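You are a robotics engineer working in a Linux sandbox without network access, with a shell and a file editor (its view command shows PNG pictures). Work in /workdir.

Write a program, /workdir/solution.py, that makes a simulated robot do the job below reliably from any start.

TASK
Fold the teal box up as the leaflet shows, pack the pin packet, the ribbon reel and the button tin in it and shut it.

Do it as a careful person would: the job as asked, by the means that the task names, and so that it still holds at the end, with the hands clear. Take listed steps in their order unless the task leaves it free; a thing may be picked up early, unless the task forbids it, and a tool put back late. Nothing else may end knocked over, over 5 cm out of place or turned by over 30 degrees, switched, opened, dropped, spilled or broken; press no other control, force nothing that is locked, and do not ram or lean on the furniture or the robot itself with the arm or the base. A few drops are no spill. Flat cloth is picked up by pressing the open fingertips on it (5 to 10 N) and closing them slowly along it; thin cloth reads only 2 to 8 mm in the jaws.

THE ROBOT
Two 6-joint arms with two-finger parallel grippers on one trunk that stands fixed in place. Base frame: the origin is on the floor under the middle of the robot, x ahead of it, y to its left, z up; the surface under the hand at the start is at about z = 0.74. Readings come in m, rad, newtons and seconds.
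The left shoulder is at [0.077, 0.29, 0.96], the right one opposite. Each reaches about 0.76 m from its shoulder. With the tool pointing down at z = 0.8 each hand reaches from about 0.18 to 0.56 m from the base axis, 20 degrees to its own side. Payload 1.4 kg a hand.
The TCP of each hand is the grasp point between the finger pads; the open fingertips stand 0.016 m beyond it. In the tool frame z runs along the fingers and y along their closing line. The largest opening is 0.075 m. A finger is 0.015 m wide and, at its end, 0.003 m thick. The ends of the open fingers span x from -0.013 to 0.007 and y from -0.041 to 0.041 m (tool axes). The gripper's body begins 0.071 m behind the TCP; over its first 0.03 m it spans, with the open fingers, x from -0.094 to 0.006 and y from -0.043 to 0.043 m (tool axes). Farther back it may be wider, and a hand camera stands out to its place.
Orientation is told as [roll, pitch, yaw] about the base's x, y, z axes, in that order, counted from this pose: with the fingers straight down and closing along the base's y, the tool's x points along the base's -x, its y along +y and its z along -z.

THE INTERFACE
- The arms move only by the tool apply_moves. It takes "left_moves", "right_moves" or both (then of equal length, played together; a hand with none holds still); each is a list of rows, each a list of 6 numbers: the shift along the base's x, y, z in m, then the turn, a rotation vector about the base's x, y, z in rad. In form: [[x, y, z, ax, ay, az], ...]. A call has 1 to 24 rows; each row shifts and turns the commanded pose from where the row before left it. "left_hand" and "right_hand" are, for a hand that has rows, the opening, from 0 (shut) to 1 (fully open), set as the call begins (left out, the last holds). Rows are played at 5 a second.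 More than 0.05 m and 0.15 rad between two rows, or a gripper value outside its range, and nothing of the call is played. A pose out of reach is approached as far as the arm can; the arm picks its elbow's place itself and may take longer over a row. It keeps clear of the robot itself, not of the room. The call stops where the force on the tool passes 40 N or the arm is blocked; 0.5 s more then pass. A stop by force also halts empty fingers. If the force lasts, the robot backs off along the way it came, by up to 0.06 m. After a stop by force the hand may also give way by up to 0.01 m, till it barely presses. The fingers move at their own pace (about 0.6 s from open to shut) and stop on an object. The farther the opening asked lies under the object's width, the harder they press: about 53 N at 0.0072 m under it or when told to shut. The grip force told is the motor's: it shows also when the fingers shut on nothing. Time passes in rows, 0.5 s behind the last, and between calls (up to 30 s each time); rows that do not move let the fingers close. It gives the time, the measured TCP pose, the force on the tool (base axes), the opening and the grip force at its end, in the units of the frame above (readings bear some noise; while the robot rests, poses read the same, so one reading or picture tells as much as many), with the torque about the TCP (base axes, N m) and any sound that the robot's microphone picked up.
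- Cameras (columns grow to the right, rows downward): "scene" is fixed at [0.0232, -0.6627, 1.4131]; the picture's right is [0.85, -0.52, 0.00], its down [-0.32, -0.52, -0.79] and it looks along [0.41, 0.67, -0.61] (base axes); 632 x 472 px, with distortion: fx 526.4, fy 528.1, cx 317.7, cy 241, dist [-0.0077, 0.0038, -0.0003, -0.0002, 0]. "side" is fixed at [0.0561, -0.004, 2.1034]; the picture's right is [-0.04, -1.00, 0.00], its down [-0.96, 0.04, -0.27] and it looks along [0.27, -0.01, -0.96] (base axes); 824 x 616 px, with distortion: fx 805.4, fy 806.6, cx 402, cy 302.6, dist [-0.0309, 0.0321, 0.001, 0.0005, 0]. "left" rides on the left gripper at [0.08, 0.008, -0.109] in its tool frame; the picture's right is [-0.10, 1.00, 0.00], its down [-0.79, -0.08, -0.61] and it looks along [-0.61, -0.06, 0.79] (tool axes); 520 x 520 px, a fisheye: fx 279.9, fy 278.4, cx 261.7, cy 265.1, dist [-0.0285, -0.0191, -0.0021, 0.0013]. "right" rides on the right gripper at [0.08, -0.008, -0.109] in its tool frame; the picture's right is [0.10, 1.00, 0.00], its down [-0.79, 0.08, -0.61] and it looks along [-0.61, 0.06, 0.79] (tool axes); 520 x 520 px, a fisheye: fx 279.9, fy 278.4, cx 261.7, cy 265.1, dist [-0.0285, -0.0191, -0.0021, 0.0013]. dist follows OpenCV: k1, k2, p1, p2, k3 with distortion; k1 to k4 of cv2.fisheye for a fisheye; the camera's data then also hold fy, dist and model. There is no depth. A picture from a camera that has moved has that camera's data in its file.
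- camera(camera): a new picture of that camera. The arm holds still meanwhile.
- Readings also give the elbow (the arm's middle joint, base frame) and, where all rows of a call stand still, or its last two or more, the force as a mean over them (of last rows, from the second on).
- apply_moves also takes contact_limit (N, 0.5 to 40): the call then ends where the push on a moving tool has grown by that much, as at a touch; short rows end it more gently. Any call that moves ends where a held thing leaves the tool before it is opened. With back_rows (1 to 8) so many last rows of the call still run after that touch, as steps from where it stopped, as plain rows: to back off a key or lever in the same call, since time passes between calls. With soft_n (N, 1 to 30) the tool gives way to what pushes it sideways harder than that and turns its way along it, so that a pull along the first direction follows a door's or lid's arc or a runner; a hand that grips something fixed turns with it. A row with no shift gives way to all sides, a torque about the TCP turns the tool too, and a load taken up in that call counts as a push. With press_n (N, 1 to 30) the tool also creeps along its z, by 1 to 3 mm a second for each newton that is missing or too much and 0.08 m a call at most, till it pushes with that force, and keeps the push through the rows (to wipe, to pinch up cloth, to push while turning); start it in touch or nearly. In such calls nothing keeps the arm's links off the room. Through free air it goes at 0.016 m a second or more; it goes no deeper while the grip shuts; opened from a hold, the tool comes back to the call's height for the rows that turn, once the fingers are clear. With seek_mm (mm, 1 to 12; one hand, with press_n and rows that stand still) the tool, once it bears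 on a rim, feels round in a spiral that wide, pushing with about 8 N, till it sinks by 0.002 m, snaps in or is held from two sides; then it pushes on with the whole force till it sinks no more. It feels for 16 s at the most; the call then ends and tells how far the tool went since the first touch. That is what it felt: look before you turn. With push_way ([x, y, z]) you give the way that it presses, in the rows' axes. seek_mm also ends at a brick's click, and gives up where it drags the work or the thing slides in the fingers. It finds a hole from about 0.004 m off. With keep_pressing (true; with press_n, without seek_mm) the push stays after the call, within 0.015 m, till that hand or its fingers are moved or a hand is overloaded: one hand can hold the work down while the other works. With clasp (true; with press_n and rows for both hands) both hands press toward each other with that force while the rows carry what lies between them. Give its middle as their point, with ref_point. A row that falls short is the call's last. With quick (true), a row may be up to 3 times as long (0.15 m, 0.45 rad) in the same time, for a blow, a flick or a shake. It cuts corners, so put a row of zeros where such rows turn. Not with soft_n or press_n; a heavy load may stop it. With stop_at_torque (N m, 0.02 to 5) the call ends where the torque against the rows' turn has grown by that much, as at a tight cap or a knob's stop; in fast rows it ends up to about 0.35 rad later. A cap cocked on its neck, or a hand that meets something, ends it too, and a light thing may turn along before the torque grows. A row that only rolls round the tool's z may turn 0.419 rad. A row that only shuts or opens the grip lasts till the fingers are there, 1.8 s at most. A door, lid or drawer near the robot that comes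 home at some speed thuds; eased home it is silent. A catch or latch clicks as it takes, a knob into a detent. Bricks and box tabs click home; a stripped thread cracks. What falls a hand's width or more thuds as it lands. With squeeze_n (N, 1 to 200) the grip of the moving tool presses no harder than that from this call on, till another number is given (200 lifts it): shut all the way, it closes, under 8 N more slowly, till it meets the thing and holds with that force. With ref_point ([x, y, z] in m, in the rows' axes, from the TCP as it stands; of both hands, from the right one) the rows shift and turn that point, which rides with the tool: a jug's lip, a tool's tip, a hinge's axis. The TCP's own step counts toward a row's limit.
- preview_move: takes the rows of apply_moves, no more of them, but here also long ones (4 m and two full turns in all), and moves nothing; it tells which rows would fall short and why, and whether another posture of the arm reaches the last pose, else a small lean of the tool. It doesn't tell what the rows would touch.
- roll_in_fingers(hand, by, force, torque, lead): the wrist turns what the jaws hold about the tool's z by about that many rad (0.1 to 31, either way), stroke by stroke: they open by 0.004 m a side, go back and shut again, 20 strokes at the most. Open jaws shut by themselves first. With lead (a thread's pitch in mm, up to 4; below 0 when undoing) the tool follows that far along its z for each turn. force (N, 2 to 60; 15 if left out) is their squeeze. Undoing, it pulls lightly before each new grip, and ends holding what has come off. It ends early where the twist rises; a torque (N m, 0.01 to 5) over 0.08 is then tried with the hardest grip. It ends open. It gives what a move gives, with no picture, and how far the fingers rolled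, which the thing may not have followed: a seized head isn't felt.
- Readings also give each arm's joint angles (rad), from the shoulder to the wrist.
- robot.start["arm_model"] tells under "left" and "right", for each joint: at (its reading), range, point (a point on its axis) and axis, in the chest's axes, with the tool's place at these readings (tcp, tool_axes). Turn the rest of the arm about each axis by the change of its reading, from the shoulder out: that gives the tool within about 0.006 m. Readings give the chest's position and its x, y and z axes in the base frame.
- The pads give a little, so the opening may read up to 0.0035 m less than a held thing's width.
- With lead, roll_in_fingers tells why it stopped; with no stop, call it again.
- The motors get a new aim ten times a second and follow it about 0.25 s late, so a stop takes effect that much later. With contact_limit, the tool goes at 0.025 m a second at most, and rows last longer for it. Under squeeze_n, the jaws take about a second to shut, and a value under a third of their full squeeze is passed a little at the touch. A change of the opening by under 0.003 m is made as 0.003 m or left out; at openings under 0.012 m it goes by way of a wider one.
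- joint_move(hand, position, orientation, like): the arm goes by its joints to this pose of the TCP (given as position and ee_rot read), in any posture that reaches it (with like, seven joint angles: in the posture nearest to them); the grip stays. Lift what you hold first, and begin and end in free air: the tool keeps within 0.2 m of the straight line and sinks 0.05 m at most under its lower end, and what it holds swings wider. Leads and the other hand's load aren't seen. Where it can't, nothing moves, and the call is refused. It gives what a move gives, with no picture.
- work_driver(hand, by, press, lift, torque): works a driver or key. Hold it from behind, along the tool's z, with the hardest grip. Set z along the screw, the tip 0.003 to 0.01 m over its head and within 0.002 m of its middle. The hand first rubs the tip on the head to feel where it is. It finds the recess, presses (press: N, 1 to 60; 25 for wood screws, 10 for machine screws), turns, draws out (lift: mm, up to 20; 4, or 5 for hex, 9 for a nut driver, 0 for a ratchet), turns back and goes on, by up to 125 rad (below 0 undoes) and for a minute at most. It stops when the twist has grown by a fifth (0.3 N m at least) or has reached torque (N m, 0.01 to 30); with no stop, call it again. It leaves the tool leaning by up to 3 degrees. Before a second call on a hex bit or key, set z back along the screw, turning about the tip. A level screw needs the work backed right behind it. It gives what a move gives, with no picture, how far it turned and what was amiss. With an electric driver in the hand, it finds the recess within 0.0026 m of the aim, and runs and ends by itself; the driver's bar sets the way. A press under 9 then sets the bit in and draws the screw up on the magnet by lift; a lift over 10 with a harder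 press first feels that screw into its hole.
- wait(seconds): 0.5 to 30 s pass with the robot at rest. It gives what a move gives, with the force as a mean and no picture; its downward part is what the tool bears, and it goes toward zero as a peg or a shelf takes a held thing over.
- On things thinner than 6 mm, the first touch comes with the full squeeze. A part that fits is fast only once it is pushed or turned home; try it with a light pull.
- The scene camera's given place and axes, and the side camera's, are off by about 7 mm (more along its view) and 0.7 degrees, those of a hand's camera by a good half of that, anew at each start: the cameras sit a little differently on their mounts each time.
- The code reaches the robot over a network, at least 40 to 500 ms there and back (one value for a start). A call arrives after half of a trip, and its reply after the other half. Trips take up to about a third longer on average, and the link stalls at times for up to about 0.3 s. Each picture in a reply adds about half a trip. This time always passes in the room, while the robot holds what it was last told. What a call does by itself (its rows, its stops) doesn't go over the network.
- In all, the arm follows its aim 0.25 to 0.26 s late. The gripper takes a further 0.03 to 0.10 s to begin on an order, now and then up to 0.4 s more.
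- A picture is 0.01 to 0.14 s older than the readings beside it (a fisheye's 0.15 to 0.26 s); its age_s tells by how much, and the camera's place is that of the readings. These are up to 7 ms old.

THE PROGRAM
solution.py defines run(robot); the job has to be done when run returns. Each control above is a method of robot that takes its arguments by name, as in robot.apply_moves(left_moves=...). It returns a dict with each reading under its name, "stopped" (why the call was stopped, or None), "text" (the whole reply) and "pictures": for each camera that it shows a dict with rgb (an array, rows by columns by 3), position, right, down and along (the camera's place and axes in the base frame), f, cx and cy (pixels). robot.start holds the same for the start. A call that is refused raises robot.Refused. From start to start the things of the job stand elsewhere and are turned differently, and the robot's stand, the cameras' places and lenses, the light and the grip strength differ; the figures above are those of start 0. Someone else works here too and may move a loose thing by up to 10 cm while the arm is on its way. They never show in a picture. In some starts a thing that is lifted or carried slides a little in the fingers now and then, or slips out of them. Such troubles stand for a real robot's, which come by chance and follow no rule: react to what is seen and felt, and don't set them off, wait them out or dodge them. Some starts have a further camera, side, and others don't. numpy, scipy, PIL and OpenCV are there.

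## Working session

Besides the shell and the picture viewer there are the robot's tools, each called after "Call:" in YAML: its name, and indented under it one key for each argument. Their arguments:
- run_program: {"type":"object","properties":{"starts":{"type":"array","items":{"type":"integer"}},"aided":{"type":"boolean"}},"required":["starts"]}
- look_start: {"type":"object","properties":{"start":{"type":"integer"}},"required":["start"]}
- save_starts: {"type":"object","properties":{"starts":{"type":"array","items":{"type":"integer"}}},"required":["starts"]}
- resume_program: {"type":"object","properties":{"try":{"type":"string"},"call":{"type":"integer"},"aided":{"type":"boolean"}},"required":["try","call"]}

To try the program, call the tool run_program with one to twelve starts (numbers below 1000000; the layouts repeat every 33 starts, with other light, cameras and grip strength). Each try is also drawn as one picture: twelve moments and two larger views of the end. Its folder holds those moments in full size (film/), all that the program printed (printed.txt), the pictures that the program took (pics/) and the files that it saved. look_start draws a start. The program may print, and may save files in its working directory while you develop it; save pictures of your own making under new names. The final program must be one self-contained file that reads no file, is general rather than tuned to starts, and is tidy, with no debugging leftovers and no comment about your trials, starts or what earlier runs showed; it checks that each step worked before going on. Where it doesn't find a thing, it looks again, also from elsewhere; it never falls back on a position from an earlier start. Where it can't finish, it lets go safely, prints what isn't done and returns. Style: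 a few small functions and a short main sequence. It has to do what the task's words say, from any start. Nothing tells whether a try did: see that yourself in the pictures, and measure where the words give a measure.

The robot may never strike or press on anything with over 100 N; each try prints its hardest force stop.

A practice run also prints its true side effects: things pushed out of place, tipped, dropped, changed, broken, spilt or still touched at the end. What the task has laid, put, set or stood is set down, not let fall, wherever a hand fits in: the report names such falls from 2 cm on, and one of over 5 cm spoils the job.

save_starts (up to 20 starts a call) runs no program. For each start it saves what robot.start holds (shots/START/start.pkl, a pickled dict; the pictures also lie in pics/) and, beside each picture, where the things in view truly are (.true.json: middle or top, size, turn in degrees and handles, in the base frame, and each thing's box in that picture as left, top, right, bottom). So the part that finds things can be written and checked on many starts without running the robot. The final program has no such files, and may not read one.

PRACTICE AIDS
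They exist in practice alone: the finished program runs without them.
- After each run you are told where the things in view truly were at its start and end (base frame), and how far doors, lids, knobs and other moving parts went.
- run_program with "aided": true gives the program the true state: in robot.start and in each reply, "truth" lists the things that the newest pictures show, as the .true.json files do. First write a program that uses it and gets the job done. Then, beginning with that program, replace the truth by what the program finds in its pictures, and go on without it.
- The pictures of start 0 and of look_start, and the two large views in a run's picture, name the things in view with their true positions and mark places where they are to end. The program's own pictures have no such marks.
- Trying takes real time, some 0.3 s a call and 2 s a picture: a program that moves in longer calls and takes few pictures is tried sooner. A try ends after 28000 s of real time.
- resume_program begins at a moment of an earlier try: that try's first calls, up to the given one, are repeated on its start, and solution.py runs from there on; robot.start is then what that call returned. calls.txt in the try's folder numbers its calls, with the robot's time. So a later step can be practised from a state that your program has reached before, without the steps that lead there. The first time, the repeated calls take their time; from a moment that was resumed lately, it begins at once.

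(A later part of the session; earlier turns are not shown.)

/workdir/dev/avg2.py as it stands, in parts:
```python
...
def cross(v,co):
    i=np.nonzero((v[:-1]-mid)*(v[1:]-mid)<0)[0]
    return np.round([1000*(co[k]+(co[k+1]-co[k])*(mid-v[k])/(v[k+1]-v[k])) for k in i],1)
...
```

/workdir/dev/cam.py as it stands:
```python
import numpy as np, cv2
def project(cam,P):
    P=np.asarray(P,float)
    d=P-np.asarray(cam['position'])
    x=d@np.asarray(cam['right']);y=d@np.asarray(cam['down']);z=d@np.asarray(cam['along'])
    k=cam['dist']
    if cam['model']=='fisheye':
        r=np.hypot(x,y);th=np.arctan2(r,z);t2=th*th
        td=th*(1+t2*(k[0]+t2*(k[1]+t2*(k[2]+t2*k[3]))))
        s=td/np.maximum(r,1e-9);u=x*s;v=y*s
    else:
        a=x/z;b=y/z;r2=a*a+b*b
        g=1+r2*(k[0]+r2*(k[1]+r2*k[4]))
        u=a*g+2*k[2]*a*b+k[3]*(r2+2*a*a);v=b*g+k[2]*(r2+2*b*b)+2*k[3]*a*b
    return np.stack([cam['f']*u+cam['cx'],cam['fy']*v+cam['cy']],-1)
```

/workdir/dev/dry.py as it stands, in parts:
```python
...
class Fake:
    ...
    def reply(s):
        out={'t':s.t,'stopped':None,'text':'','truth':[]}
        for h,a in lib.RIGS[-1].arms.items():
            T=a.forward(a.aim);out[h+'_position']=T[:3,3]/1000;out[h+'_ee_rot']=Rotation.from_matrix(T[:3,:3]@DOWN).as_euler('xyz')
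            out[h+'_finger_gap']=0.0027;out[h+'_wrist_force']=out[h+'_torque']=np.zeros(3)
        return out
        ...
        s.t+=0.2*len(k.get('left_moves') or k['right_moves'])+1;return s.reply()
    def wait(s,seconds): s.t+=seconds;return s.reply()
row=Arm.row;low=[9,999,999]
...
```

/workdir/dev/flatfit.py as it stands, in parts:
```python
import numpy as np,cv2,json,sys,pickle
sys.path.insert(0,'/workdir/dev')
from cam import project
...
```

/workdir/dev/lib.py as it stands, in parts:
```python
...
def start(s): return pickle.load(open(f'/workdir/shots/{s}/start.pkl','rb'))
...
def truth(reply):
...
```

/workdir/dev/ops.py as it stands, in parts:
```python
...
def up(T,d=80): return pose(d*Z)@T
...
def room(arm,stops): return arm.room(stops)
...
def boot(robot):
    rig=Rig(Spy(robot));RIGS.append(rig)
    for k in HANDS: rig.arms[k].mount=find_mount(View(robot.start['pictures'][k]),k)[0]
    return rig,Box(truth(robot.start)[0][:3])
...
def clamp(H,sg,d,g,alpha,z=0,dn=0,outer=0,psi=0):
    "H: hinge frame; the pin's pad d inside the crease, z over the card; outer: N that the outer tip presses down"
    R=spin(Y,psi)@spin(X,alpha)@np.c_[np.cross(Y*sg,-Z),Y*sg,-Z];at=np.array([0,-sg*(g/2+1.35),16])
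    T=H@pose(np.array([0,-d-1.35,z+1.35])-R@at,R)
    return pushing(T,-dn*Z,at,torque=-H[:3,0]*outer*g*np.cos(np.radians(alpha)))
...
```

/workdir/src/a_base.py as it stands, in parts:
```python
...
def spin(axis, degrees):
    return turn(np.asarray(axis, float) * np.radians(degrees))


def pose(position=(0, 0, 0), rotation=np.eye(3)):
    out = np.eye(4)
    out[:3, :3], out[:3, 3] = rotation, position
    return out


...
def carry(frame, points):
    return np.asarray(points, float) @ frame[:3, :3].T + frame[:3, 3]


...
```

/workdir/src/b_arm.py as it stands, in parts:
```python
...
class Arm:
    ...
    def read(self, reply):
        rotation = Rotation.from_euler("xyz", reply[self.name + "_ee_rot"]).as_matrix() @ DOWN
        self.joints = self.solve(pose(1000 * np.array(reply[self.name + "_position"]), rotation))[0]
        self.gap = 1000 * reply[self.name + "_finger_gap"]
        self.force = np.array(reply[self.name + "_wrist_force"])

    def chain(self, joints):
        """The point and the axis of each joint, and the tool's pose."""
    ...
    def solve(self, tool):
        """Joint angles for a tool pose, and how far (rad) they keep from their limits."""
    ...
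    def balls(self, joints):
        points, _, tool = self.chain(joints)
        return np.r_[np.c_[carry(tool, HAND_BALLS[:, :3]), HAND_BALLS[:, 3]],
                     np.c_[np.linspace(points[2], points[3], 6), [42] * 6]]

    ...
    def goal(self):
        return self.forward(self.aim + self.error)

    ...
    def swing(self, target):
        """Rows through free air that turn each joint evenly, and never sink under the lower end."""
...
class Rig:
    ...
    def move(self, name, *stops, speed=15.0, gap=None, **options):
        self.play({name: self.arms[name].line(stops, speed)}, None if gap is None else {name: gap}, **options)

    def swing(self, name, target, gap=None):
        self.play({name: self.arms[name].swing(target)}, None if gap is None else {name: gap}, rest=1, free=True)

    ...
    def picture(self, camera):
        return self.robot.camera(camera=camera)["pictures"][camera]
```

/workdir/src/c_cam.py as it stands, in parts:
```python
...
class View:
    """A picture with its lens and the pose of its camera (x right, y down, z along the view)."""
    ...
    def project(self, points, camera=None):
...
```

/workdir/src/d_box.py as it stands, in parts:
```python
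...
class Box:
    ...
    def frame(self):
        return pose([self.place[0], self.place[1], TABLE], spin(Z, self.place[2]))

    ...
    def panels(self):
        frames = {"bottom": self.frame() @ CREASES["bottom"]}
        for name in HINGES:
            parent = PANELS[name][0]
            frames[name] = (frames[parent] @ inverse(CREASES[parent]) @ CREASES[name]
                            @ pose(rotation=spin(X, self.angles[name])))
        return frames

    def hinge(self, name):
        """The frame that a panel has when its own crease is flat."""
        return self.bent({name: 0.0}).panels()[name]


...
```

```bash
cd /workdir; cp solution.py old/close_ok.py; cat dev/flatfit.py | head -70; cat > /tmp/t.py <<'EOF'
import sys;sys.path.insert(0,'/workdir/dev')
from ops import *
S=4.0;xs=np.arange(800,80,-S);ys=np.arange(400,-720,-S)
G=np.stack(list(np.meshgrid(xs,ys,indexing='ij'))+[np.full((len(xs),len(ys)),740.)],-1)
def px(p): return np.c_[(400-p[:,1])/S,(800-p[:,0])/S].round().astype(np.int32)
tiles=[]
for s in range(33):
    v=View(start(s)['pictures']['side']);m=v.project(G).astype(np.float32)
    im=cv2.remap(v.rgb[...,::-1],m[...,0],m[...,1],cv2.INTER_LINEAR)
    for pl,c in(((360,-342,-28),(0,0,255)),((400,-165,-180),(255,0,0))):
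        b=Box(pl)
        for n,F in b.panels().items():
            if c[0] and n not in('bottom','back','lid','flap'): continue
            cv2.polylines(im,[px(carry(F,np.c_[OUTLINES[n],0*OUTLINES[n][:,0]]))],True,c,1)
    cv2.putText(im,str(s),(3,14),0,.55,(255,255,255),3);cv2.putText(im,str(s),(3,14),0,.55,(0,0,0),1);tiles.append(im)
tiles+=[0*im]*2
cv2.imwrite('/tmp/s.png',np.vstack([np.hstack(tiles[i:i+5]) for i in range(0,35,5)]))
EOF
python3 /tmp/t.py
```

```text
import numpy as np,cv2,json,sys,pickle
sys.path.insert(0,'/workdir/dev')
from cam import project
from kin import *
from scipy.optimize import least_squares
from scipy.ndimage import map_coordinates
half=[(0,-166.3),(27,-166.3),(28.5,-169),(61,-169),(62.5,-166.3),(75.5,-166.3),(79,-126.4),None,(85,-127.3),(112,-127.3),(122.6,-107),(122.6,-74),(124.6,-73),(124.6,73),(122.6,74),(122.6,104),(112.5,124.5),(85,124.5),None,(79,126.5),(86.5,130),(97,140),(104,150),(112,166.5),(112,244),(78,257.5),None,(72,265),(60.5,298.5),(0,298.5)]
def samples(step=4):
    P=[];N=[]
    for sx in (1,-1):
        for a,b in zip(half,half[1:]):
            if a is None or b is None: continue
            a=np.array(a);b=np.array(b);L=np.linalg.norm(b-a)
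            if L<6: continue
            n=int(L/step);t=(b-a)/L
            for u in (np.arange(n)+.5)/n:
                p=a+t*(1.5+u*(L-3));P.append([sx*p[0],p[1],2.7]);N.append([sx*t[1],-t[0],0])
    return np.array(P)/1000,np.array(N)
def load(f):
    c=json.load(open(f.replace('.png','.json')));c['rgb']=cv2.imread(f)[...,::-1];return c
def teal(rgb):
    w=cv2.GaussianBlur(rgb.astype(np.float32),(0,0),0.6)
    return (w[...,1]+w[...,2]-2*w[...,0])/(w.sum(-1)+30)
def moved(cam,x):
    c=dict(cam);R=rv(x[3:6]);c['position']=np.array(cam['position'])+x[:3]
    for k in ('right','down','along'): c[k]=R@np.array(cam[k])
    return c
def fit(cam,pose,x=None):
    P,N=samples();Rz=rv([0,0,pose[2]]);P=P@Rz.T+[pose[0],pose[1],0.74];N=N@Rz.T
    w=cv2.GaussianBlur(cam['rgb'].astype(np.float32),(0,0),0.5)
    T=teal(cam['rgb']);D=(w[...,2]*0.5+w[...,1]*0.5-w[...,0]);V=w[...,0]
    x=np.zeros(6) if x is None else x
    for rng in [25,15,8,4,3,3]:
        c=moved(cam,x)
        Q=P.copy();Q[((np.array(c['position'])-P)*N).sum(1)>0,2]=0.74
        uv=project(c,Q);t=project(c,Q+0.001*np.cross([0,0,1],N))-uv;n=np.c_[t[:,1],-t[:,0]];n/=np.linalg.norm(n,axis=1)[:,None]
        n*=np.sign(((project(c,Q+0.001*N)-uv)*n).sum(1))[:,None]
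        s=np.arange(-rng-3,rng+3.01,0.5)
        G=uv[:,None]+n[:,None]*s[None,:,None]
        pt=map_coordinates(T,[G[...,1],G[...,0]],order=1,cval=0.0);pv=map_coordinates(V,[G[...,1],G[...,0]],order=1)
        k=6
        sc=np.minimum(pt[:,:-2*k]-0.12,-0.08-pt[:,2*k:]);g=pv[:,k+1:-k+1]-pv[:,k-1:-k-1]
        g=np.where(sc>0,g,-1);j=g.argmax(1);ok=(g.max(1)>3)&(j>0)&(j<g.shape[1]-1)
        i=np.nonzero(ok)[0];j=j[i]
        gg=pv[:,k+1:-k+1]-pv[:,k-1:-k-1]
        a,b,cc=gg[i,j-1],gg[i,j],gg[i,j+1];off=np.clip(0.5*(a-cc)/np.minimum(a-2*b+cc,-1e-3),-1,1)
        tg=uv[i]+n[i]*(s[k+j]+0.5*off)[:,None]
        f=lambda x:np.r_[((project(moved(cam,x),Q[i])-tg)*n[i]).sum(1),x[:3]/0.05,x[3:]/0.3]
        r=least_squares(f,x,loss='soft_l1',f_scale=0.4);x=r.x
    res=r.fun[:-6];cov=np.linalg.inv(r.jac.T@r.jac)
    return x,len(i),np.median(np.abs(res)),cov
CAM={'right':np.array([0.08,-0.008,-0.109]),'left':np.array([0.08,0.008,-0.109])}
if __name__=='__main__':
    import glob
    POSE=pickle.load(open('/workdir/dev/pose.pkl','rb'))
    s=int(sys.argv[2]);ims=[]
    for f in sorted(glob.glob(sys.argv[1]+'/pics/*_right.png')):
        cam=load(f);x,n,e,cov=fit(cam,POSE[s])
        A=np.array([cam['right'],cam['down'],cam['along']]).T
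        At=np.array([[0.10,1,0],[-0.79,0.08,-0.61],[-0.61,0.06,0.79]]).T
        Rt=A@np.linalg.inv(At);tip=Rt@(np.array([0,0,0.016])-CAM['right'])
        print(f[-13:],n,round(e,2),'cam',(x[:3]*1000).round(1),'rot',np.degrees(x[3:]).round(2),'tip',(1000*(x[:3]+rv(x[3:])@tip-tip)).round(1))
        res=0.0004;X,Y=np.meshgrid(np.arange(-0.14,0.14,res),np.arange(0.31,-0.18,-res));cx,cy,yaw=POSE[s]
        uv=project(moved(cam,x),np.stack([cx+np.cos(yaw)*X-np.sin(yaw)*Y,cy+np.sin(yaw)*X+np.cos(yaw)*Y,0*X+0.7427],-1)).astype(np.float32)
        im=cv2.remap(cam['rgb'],uv[...,0],uv[...,1],cv2.INTER_CUBIC)[...,::-1].copy()
        for p in half:
            if p:
                for sx in (1,-1): cv2.circle(im,(int(round((sx*p[0]+140)/0.4)),int(round((310-p[1])/0.4))),1,(0,0,255),-1)
        ims.append(im)
    cv2.imwrite('/workdir/view/a.png',np.hstack([ims[3],ims[6],ims[7]]))
```

View /tmp/s.png

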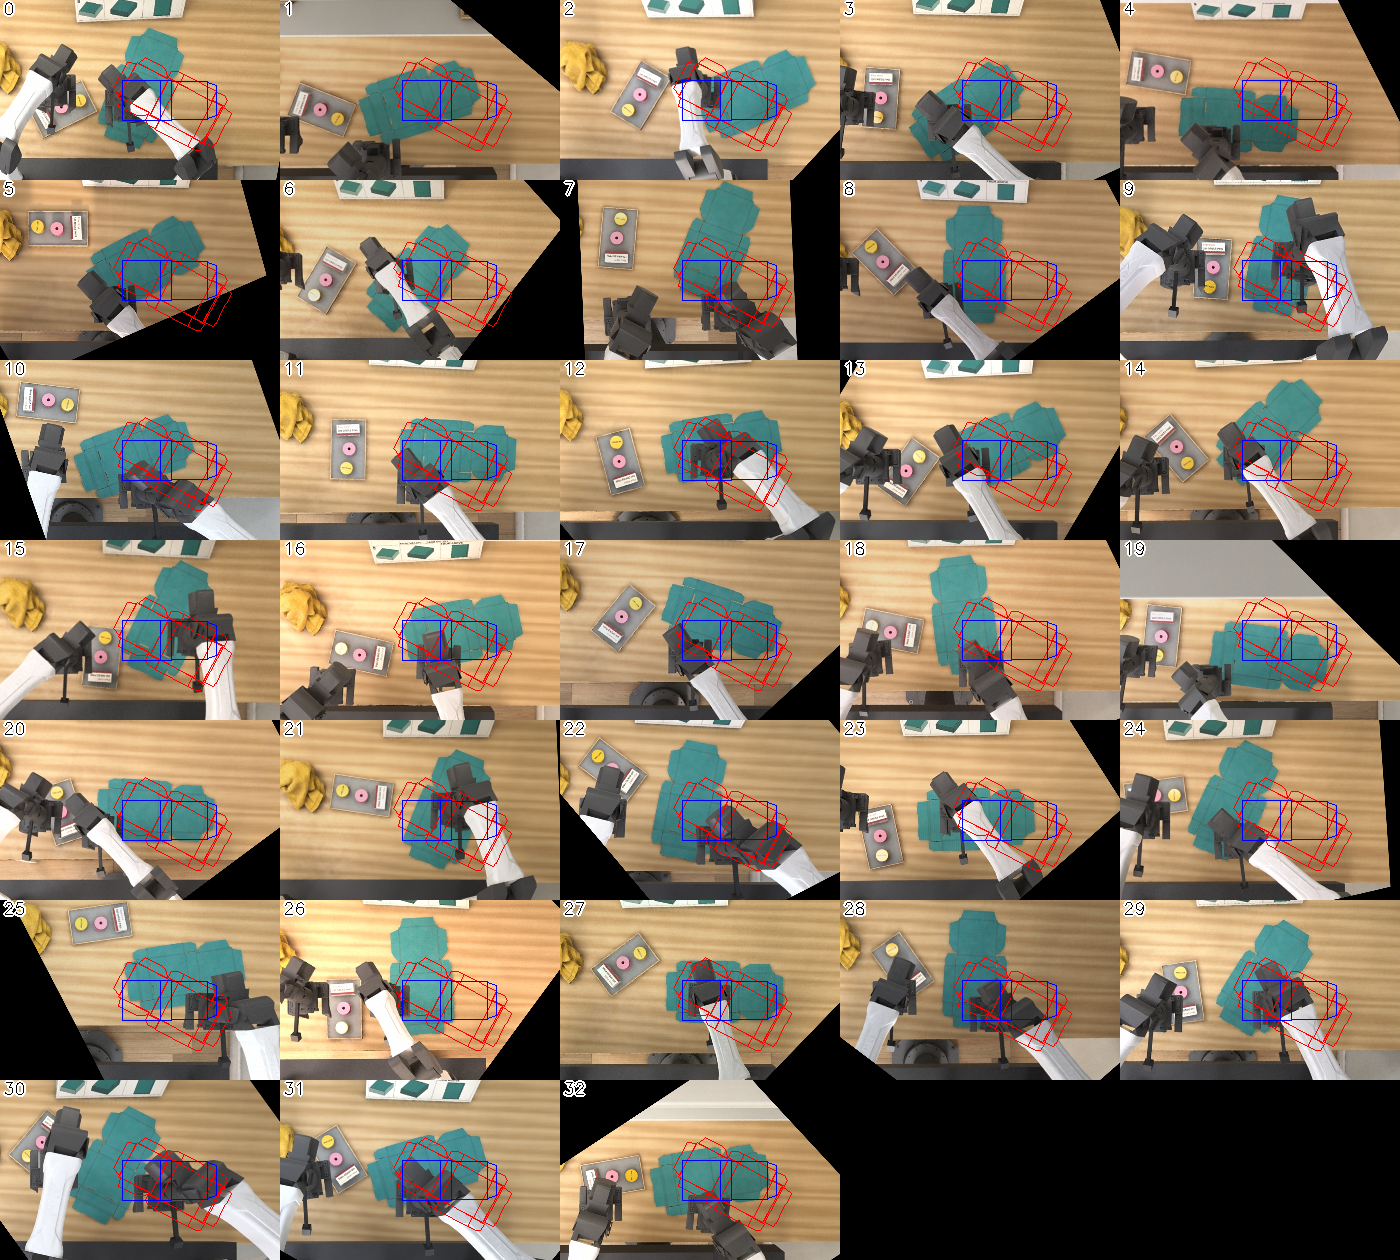

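```bash
cd /workdir; cat > /tmp/t.py <<'EOF'
import sys;sys.path.insert(0,'/workdir/dev')
from clash import *
arm=Arm('right',start(26));L=Arm('left',start(26))
def strain(arm,st):
    T,load=st;q=arm.solve(T)[0];p,a,_=arm.chain(q);tq=np.cross(a,T[:3,3]-p)@load[:3]+a@load[3:];b=tq/STIFFNESS
    return max(np.linalg.norm(b@a)/.29,np.linalg.norm(b@np.cross(a,T[:3,3]-p))/112)
def ease(box,n,along=0):
    w=46.6 if n=='rim' else OUTLINES[n][:,1].max();H=box.hinge(n)@pose(along*X)
    def st(s): return [clamp(H,s,68-w,68,-2,dn=18,outer=2.5),clamp(H,s,68-w,60,15,dn=18,outer=-4),clamp(H,s,68-w*.7,45,31,dn=18),clamp(H,s,68-w*.7,30,15,dn=22,outer=13),clamp(H,s,71-w,75,0,60)]
    o=[]
    for s in(1,-1):
        r=arm.room(st(s))
        if r>0: o.append(f'{r:.2f}/{max(strain(arm,x) for x in st(s)[:3]):.2f}')
    return ','.join(o)
for pl in [(360,-342,-28),(375,-342,-28),(390,-342,-28),(375,-342,-40),(390,-330,-45),(400,-300,-60),(430,-180,-87),(410,-300,-90),(390,-300,-90),(375,-350,-15)]:
    b=Box(pl);print(pl,' | '.join(f'{SH[n]} {ease(b,n,al)}' for n,al in(('left side',0),('right side',0),('rim',0),('front',0),('left wing',10),('right wing',-10),('flap',0))))
EOF
python3 /tmp/t.py; grep -v '^\[\|level' runs/044_start26/printed.txt | cut -c1-150 | head -40
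```

```text
(360, -342, -28) LS 0.18/0.56,0.00/0.62 | RS 0.29/1.19,0.54/0.94 | Rim 0.09/0.46 | F 0.24/0.46 | LW 0.13/0.56 | RW 0.30/0.81 | Fl 0.36/0.82
(375, -342, -28) LS 0.28/0.55,0.10/0.64 | RS 0.28/1.21,0.58/0.95 | Rim 0.19/0.45 | F 0.34/0.45 | LW 0.03/0.59 | RW 0.09/0.83 | Fl 0.24/0.83
(390, -342, -28) LS 0.38/0.53,0.16/0.66 | RS 0.27/1.23,0.59/0.97 | Rim 0.29/0.44 | F 0.44/0.44 | LW  | RW  | Fl 0.03/0.84
(375, -342, -40) LS 0.26/0.53 | RS 0.06/1.23,0.62/0.85 | Rim 0.10/0.47 | F 0.30/0.47 | LW  | RW  | Fl 
(390, -330, -45) LS 0.37/0.50 | RS 0.60/0.80 | Rim 0.17/0.49 | F 0.39/0.48 | LW  | RW  | Fl 0.02/1.39
(400, -300, -60) LS 0.48/0.45 | RS 0.61/0.63 | Rim 0.20/0.54 | F 0.38/0.51 | LW  | RW  | Fl 
(430, -180, -87) LS 0.50/0.55 | RS 0.56/0.48 | Rim 0.29/0.51,0.25/0.66 | F 0.17/0.55,0.22/0.70 | LW  | RW  | Fl 
(410, -300, -90) LS 0.67/0.45 | RS 0.67/0.45 | Rim 0.18/0.54,0.18/0.54 | F 0.31/0.59,0.31/0.59 | LW  | RW  | Fl 
(390, -300, -90) LS 0.66/0.45 | RS 0.66/0.45 | Rim 0.04/0.57,0.04/0.57 | F 0.35/0.57,0.35/0.57 | LW  | RW  | Fl 
(375, -350, -15) LS 0.28/0.54,0.13/0.58 | RS 0.51/1.15,0.55/1.07 | Rim 0.37/0.46 | F 0.42/0.44 | LW 0.18/0.55 | RW 0.41/0.88 | Fl 0.47/0.70
calib right 125 [-12.7 -28.5  44.8 -56.6 -24.3   9.4] [2.8 0.2 0.5]
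 tight 70.4: t18 [ 429. -183.  -87.  741.    0.]  | tip [ 1.8  8.3 -0.7] f [-0.5  1.3 20.1] gap 70.4
 stroke0 46: t21 [ 430. -185.  -87.  741.    0.] RS7 | tip [-1.3 -9.7 10.8] f [ 1.4 -1.3 14.6] gap 31.4
 free: t24 [ 430. -185.  -87.  742.    0.] RS7 | tip [ 2.4 15.8  9.3] f [-1.2  0.7 -0.3] gap 74.9
 tight 70.9: t32 [ 430. -186.  -86.  741.    0.] RS6 | tip [ 0.5  7.5 -0.5] f [-1.5  1.3 21.2] gap 70.9
 stroke1 53: t34 [ 430. -185.  -86.  741.    0.] RS59 | tip [-1.3 -2.1 18.6] f [ 0.7  1.  18.9] gap 59.3
 free: t38 [ 429. -177.  -87.  742.    0.] RS26 | tip [ 1.  10.3  7.5] f [-2.7  0.1 -0.2] gap 74.7
 tight 70.6: t46 [ 429. -178.  -87.  741.    0.] RS26 | tip [ 1.2  4.2 -0.7] f [ 0.5  0.2 21.2] gap 70.6
 stroke2 84: t49 [ 429. -178.  -87.  741.    0.] RS93 | tip [ -1.  -10.7  15.8] f [ 1.3 -0.2 19.4] gap 48.4
 free: t53 [ 426. -152.  -87.  741.    0.] RS51 | tip [1.4 5.7 9.5] f [-2.  -0.8 -0.1] gap 74.9
 tight 58.8: t62 [ 427. -155.  -87.  741.    0.] RS85 | tip [  0.4 -14.4  -0.3] f [ 2.2 -0.5 19.5] gap 41.6
 stroke3 109: t65 [ 427. -155.  -87.  741.    0.] RS134 | tip [ -2.  -24.8  10.4] f [ 0.6  2.  18.1] gap 28.1
 press: t67 [ 427. -155.  -87.  741.    0.] RS141 RF-10 RB-10 | tip [ -1.1 -17.4  10.5] f [-0.6  2.5 19.4] gap 8.4
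 free: t82 [ 422. -134.  -85.  742.    0.] RS84 | tip [ 1.5 -5.3 60.5] f [-1.3 -0.2 -0.8] gap 74.8
calib right 120 [  1.3 -26.2  50.4 -52.6 -17.7   7.8] [-5.8  1.9 -1.9]
 tight 55.5: t98 [ 425. -144.  -85.  741.    0.] LS2 RS84 | tip [ 3.6 10.5  0.3] f [-0.5  0.7 10.8] gap 40.9
 stroke0 46: t101 [ 426. -151.  -85.  741.    0.] LS10 RS84 | tip [ 0.2 -6.   6.7] f [0.8 2.4 6.8] gap 23.6
 free: t104 [ 429. -160.  -84.  742.    0.] LS10 RS84 | tip [ 1.7 12.7  7. ] f [-1.6 -1.2  0.5] gap 74.8
 tight 69.8: t114 [ 429. -159.  -84.  741.    0.] LS11 RS84 | tip [ 1.4  6.9 -0.4] f [ 1.   2.4 15.9] gap 69.8
 stroke1 56: t116 [ 429. -159.  -84.  741.    0.] LS64 RS84 | tip [-1.2 -1.6 15.5] f [ 0.1  1.  18.4] gap 56.8
 free: t120 [ 434. -179.  -82.  742.    0.] LS29 RS84 | tip [-0.   8.3  8.2] f [-2.7 -1.4  0. ] gap 75.0
 tight 70.2: t129 [ 434. -178.  -82.  741.    0.] LS30 RS84 | tip [-0.7  2.6 -0.5] f [-0.1  1.3 18.4] gap 69.8
 stroke2 99: t131 [ 435. -179.  -82.  741.    0.] LS96 RS84 | tip [-2.4 -8.2 11.4] f [-0.1  1.  19.8] gap 41.0
 free: t135 [ 439. -201.  -81.  742.    0.] LS57 RS83 | tip [ 0.8  7.8 10. ] f [-2.7 -0.4  0.7] gap 75.0
 tight 57.6: t144 [ 439. -200.  -81.  741.    0.] LS87 RS83 | tip [ -0.  -17.2  -0.6] f [ 1.8 -0.8 16.7] gap 43.3
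 stroke3 103: t146 [ 439. -200.  -81.  741.    0.] LS133 RS83 | tip [ -0.5 -26.9   8.3] f [ 0.4  1.8 16.1] gap 30.5
 press: t148 [ 439. -201.  -81.  741.    0.] LS142 LF-10 LB-11 RS83 | tip [ -0.6 -21.1   9.9] f [-1.1  2.8 16.7] gap 8.5
 free: t163 [ 444. -223.  -82.  741.    0.] LS79 RS83 | tip [ 8.7 -2.4 67.4] f [ 0.1 -1.  -0.2] gap 74.8
```

```bash
cd /workdir; cat > solution.py <<'EOF'
import sys;sys.path.insert(0,'/workdir/dev')
from ops import *
def run(robot):
    rig,box=boot(robot);rs=np.random.RandomState(1);data=[];c=carry(box.frame(),[0,60,0])
    for h in HANDS: rig.move(h,up(rig.arms[h].goal(),max(0,1000-rig.arms[h].goal()[2,3])))
    rig.swing('left',pose([250,330,1000],DOWN))
    for h,N in(('right',34),('left',12)):
        arm=rig.arms[h];k=0
        for _ in range(5000):
            p=c+[rs.uniform(-150,150),rs.uniform(-170,170),rs.choice([70,70,110,160,220])]
            az=rs.uniform(0,6.28);R=spin([np.cos(az),np.sin(az),0],rs.uniform(0,50))@spin(Z,rs.uniform(-180,180))@DOWN;T=pose(p,R)
            cam=T@arm.mount;hit=cam[:3,3]+cam[:3,2]*(743-cam[2,3])/min(cam[2,2],-1e-3)
            if np.linalg.norm(hit-c)>110 or cam[2,2]>-.6 or arm.room([T])<.15: continue
            B=arm.balls(arm.solve(T)[0])
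            if (B[:,2]-B[:,3]).min()<785: continue
            rig.swing(h,T,gap=75);pic=rig.picture(h);data.append((h,arm.joints.copy(),arm.way.copy(),pic,truth(rig.reply)[0]));k+=1
            if k==N: break
        rig.swing(h,pose([200,-480 if h=='right' else 330,1030],DOWN))
    pickle.dump((data,{h:a.mount for h,a in rig.arms.items()},box.place),open('data.pkl','wb'))
EOF
cat >> dev/dry.py <<'EOF'
EOF
python3 - <<'EOF'
import re
s=open('/workdir/dev/dry.py').read()
if 'def camera' not in s: s=s.replace("    def wait(s,seconds)","    def camera(s,camera): return {**s.reply(),'pictures':{camera:None}}\n    def wait(s,seconds)");open('/workdir/dev/dry.py','w').write(s)
EOF
for s in 3 8 12 24 31 17; do python3 dev/dry.py $s 2>&1 | tail -2; done
```

```text
  File "lib", line 169, in row
lib.Trouble: the left hand cannot reach [ 200.  330. 1030.]
  File "lib", line 169, in row
lib.Trouble: the left hand cannot reach [ 200.  330. 1030.]
  File "lib", line 169, in row
lib.Trouble: the left hand cannot reach [ 200.  330. 1030.]
  File "lib", line 169, in row
lib.Trouble: the left hand cannot reach [ 200.  330. 1030.]
  File "lib", line 169, in row
lib.Trouble: the left hand cannot reach [ 200.  330. 1030.]
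  File "lib", line 169, in row
lib.Trouble: the left hand cannot reach [ 200.  330. 1030.]
```

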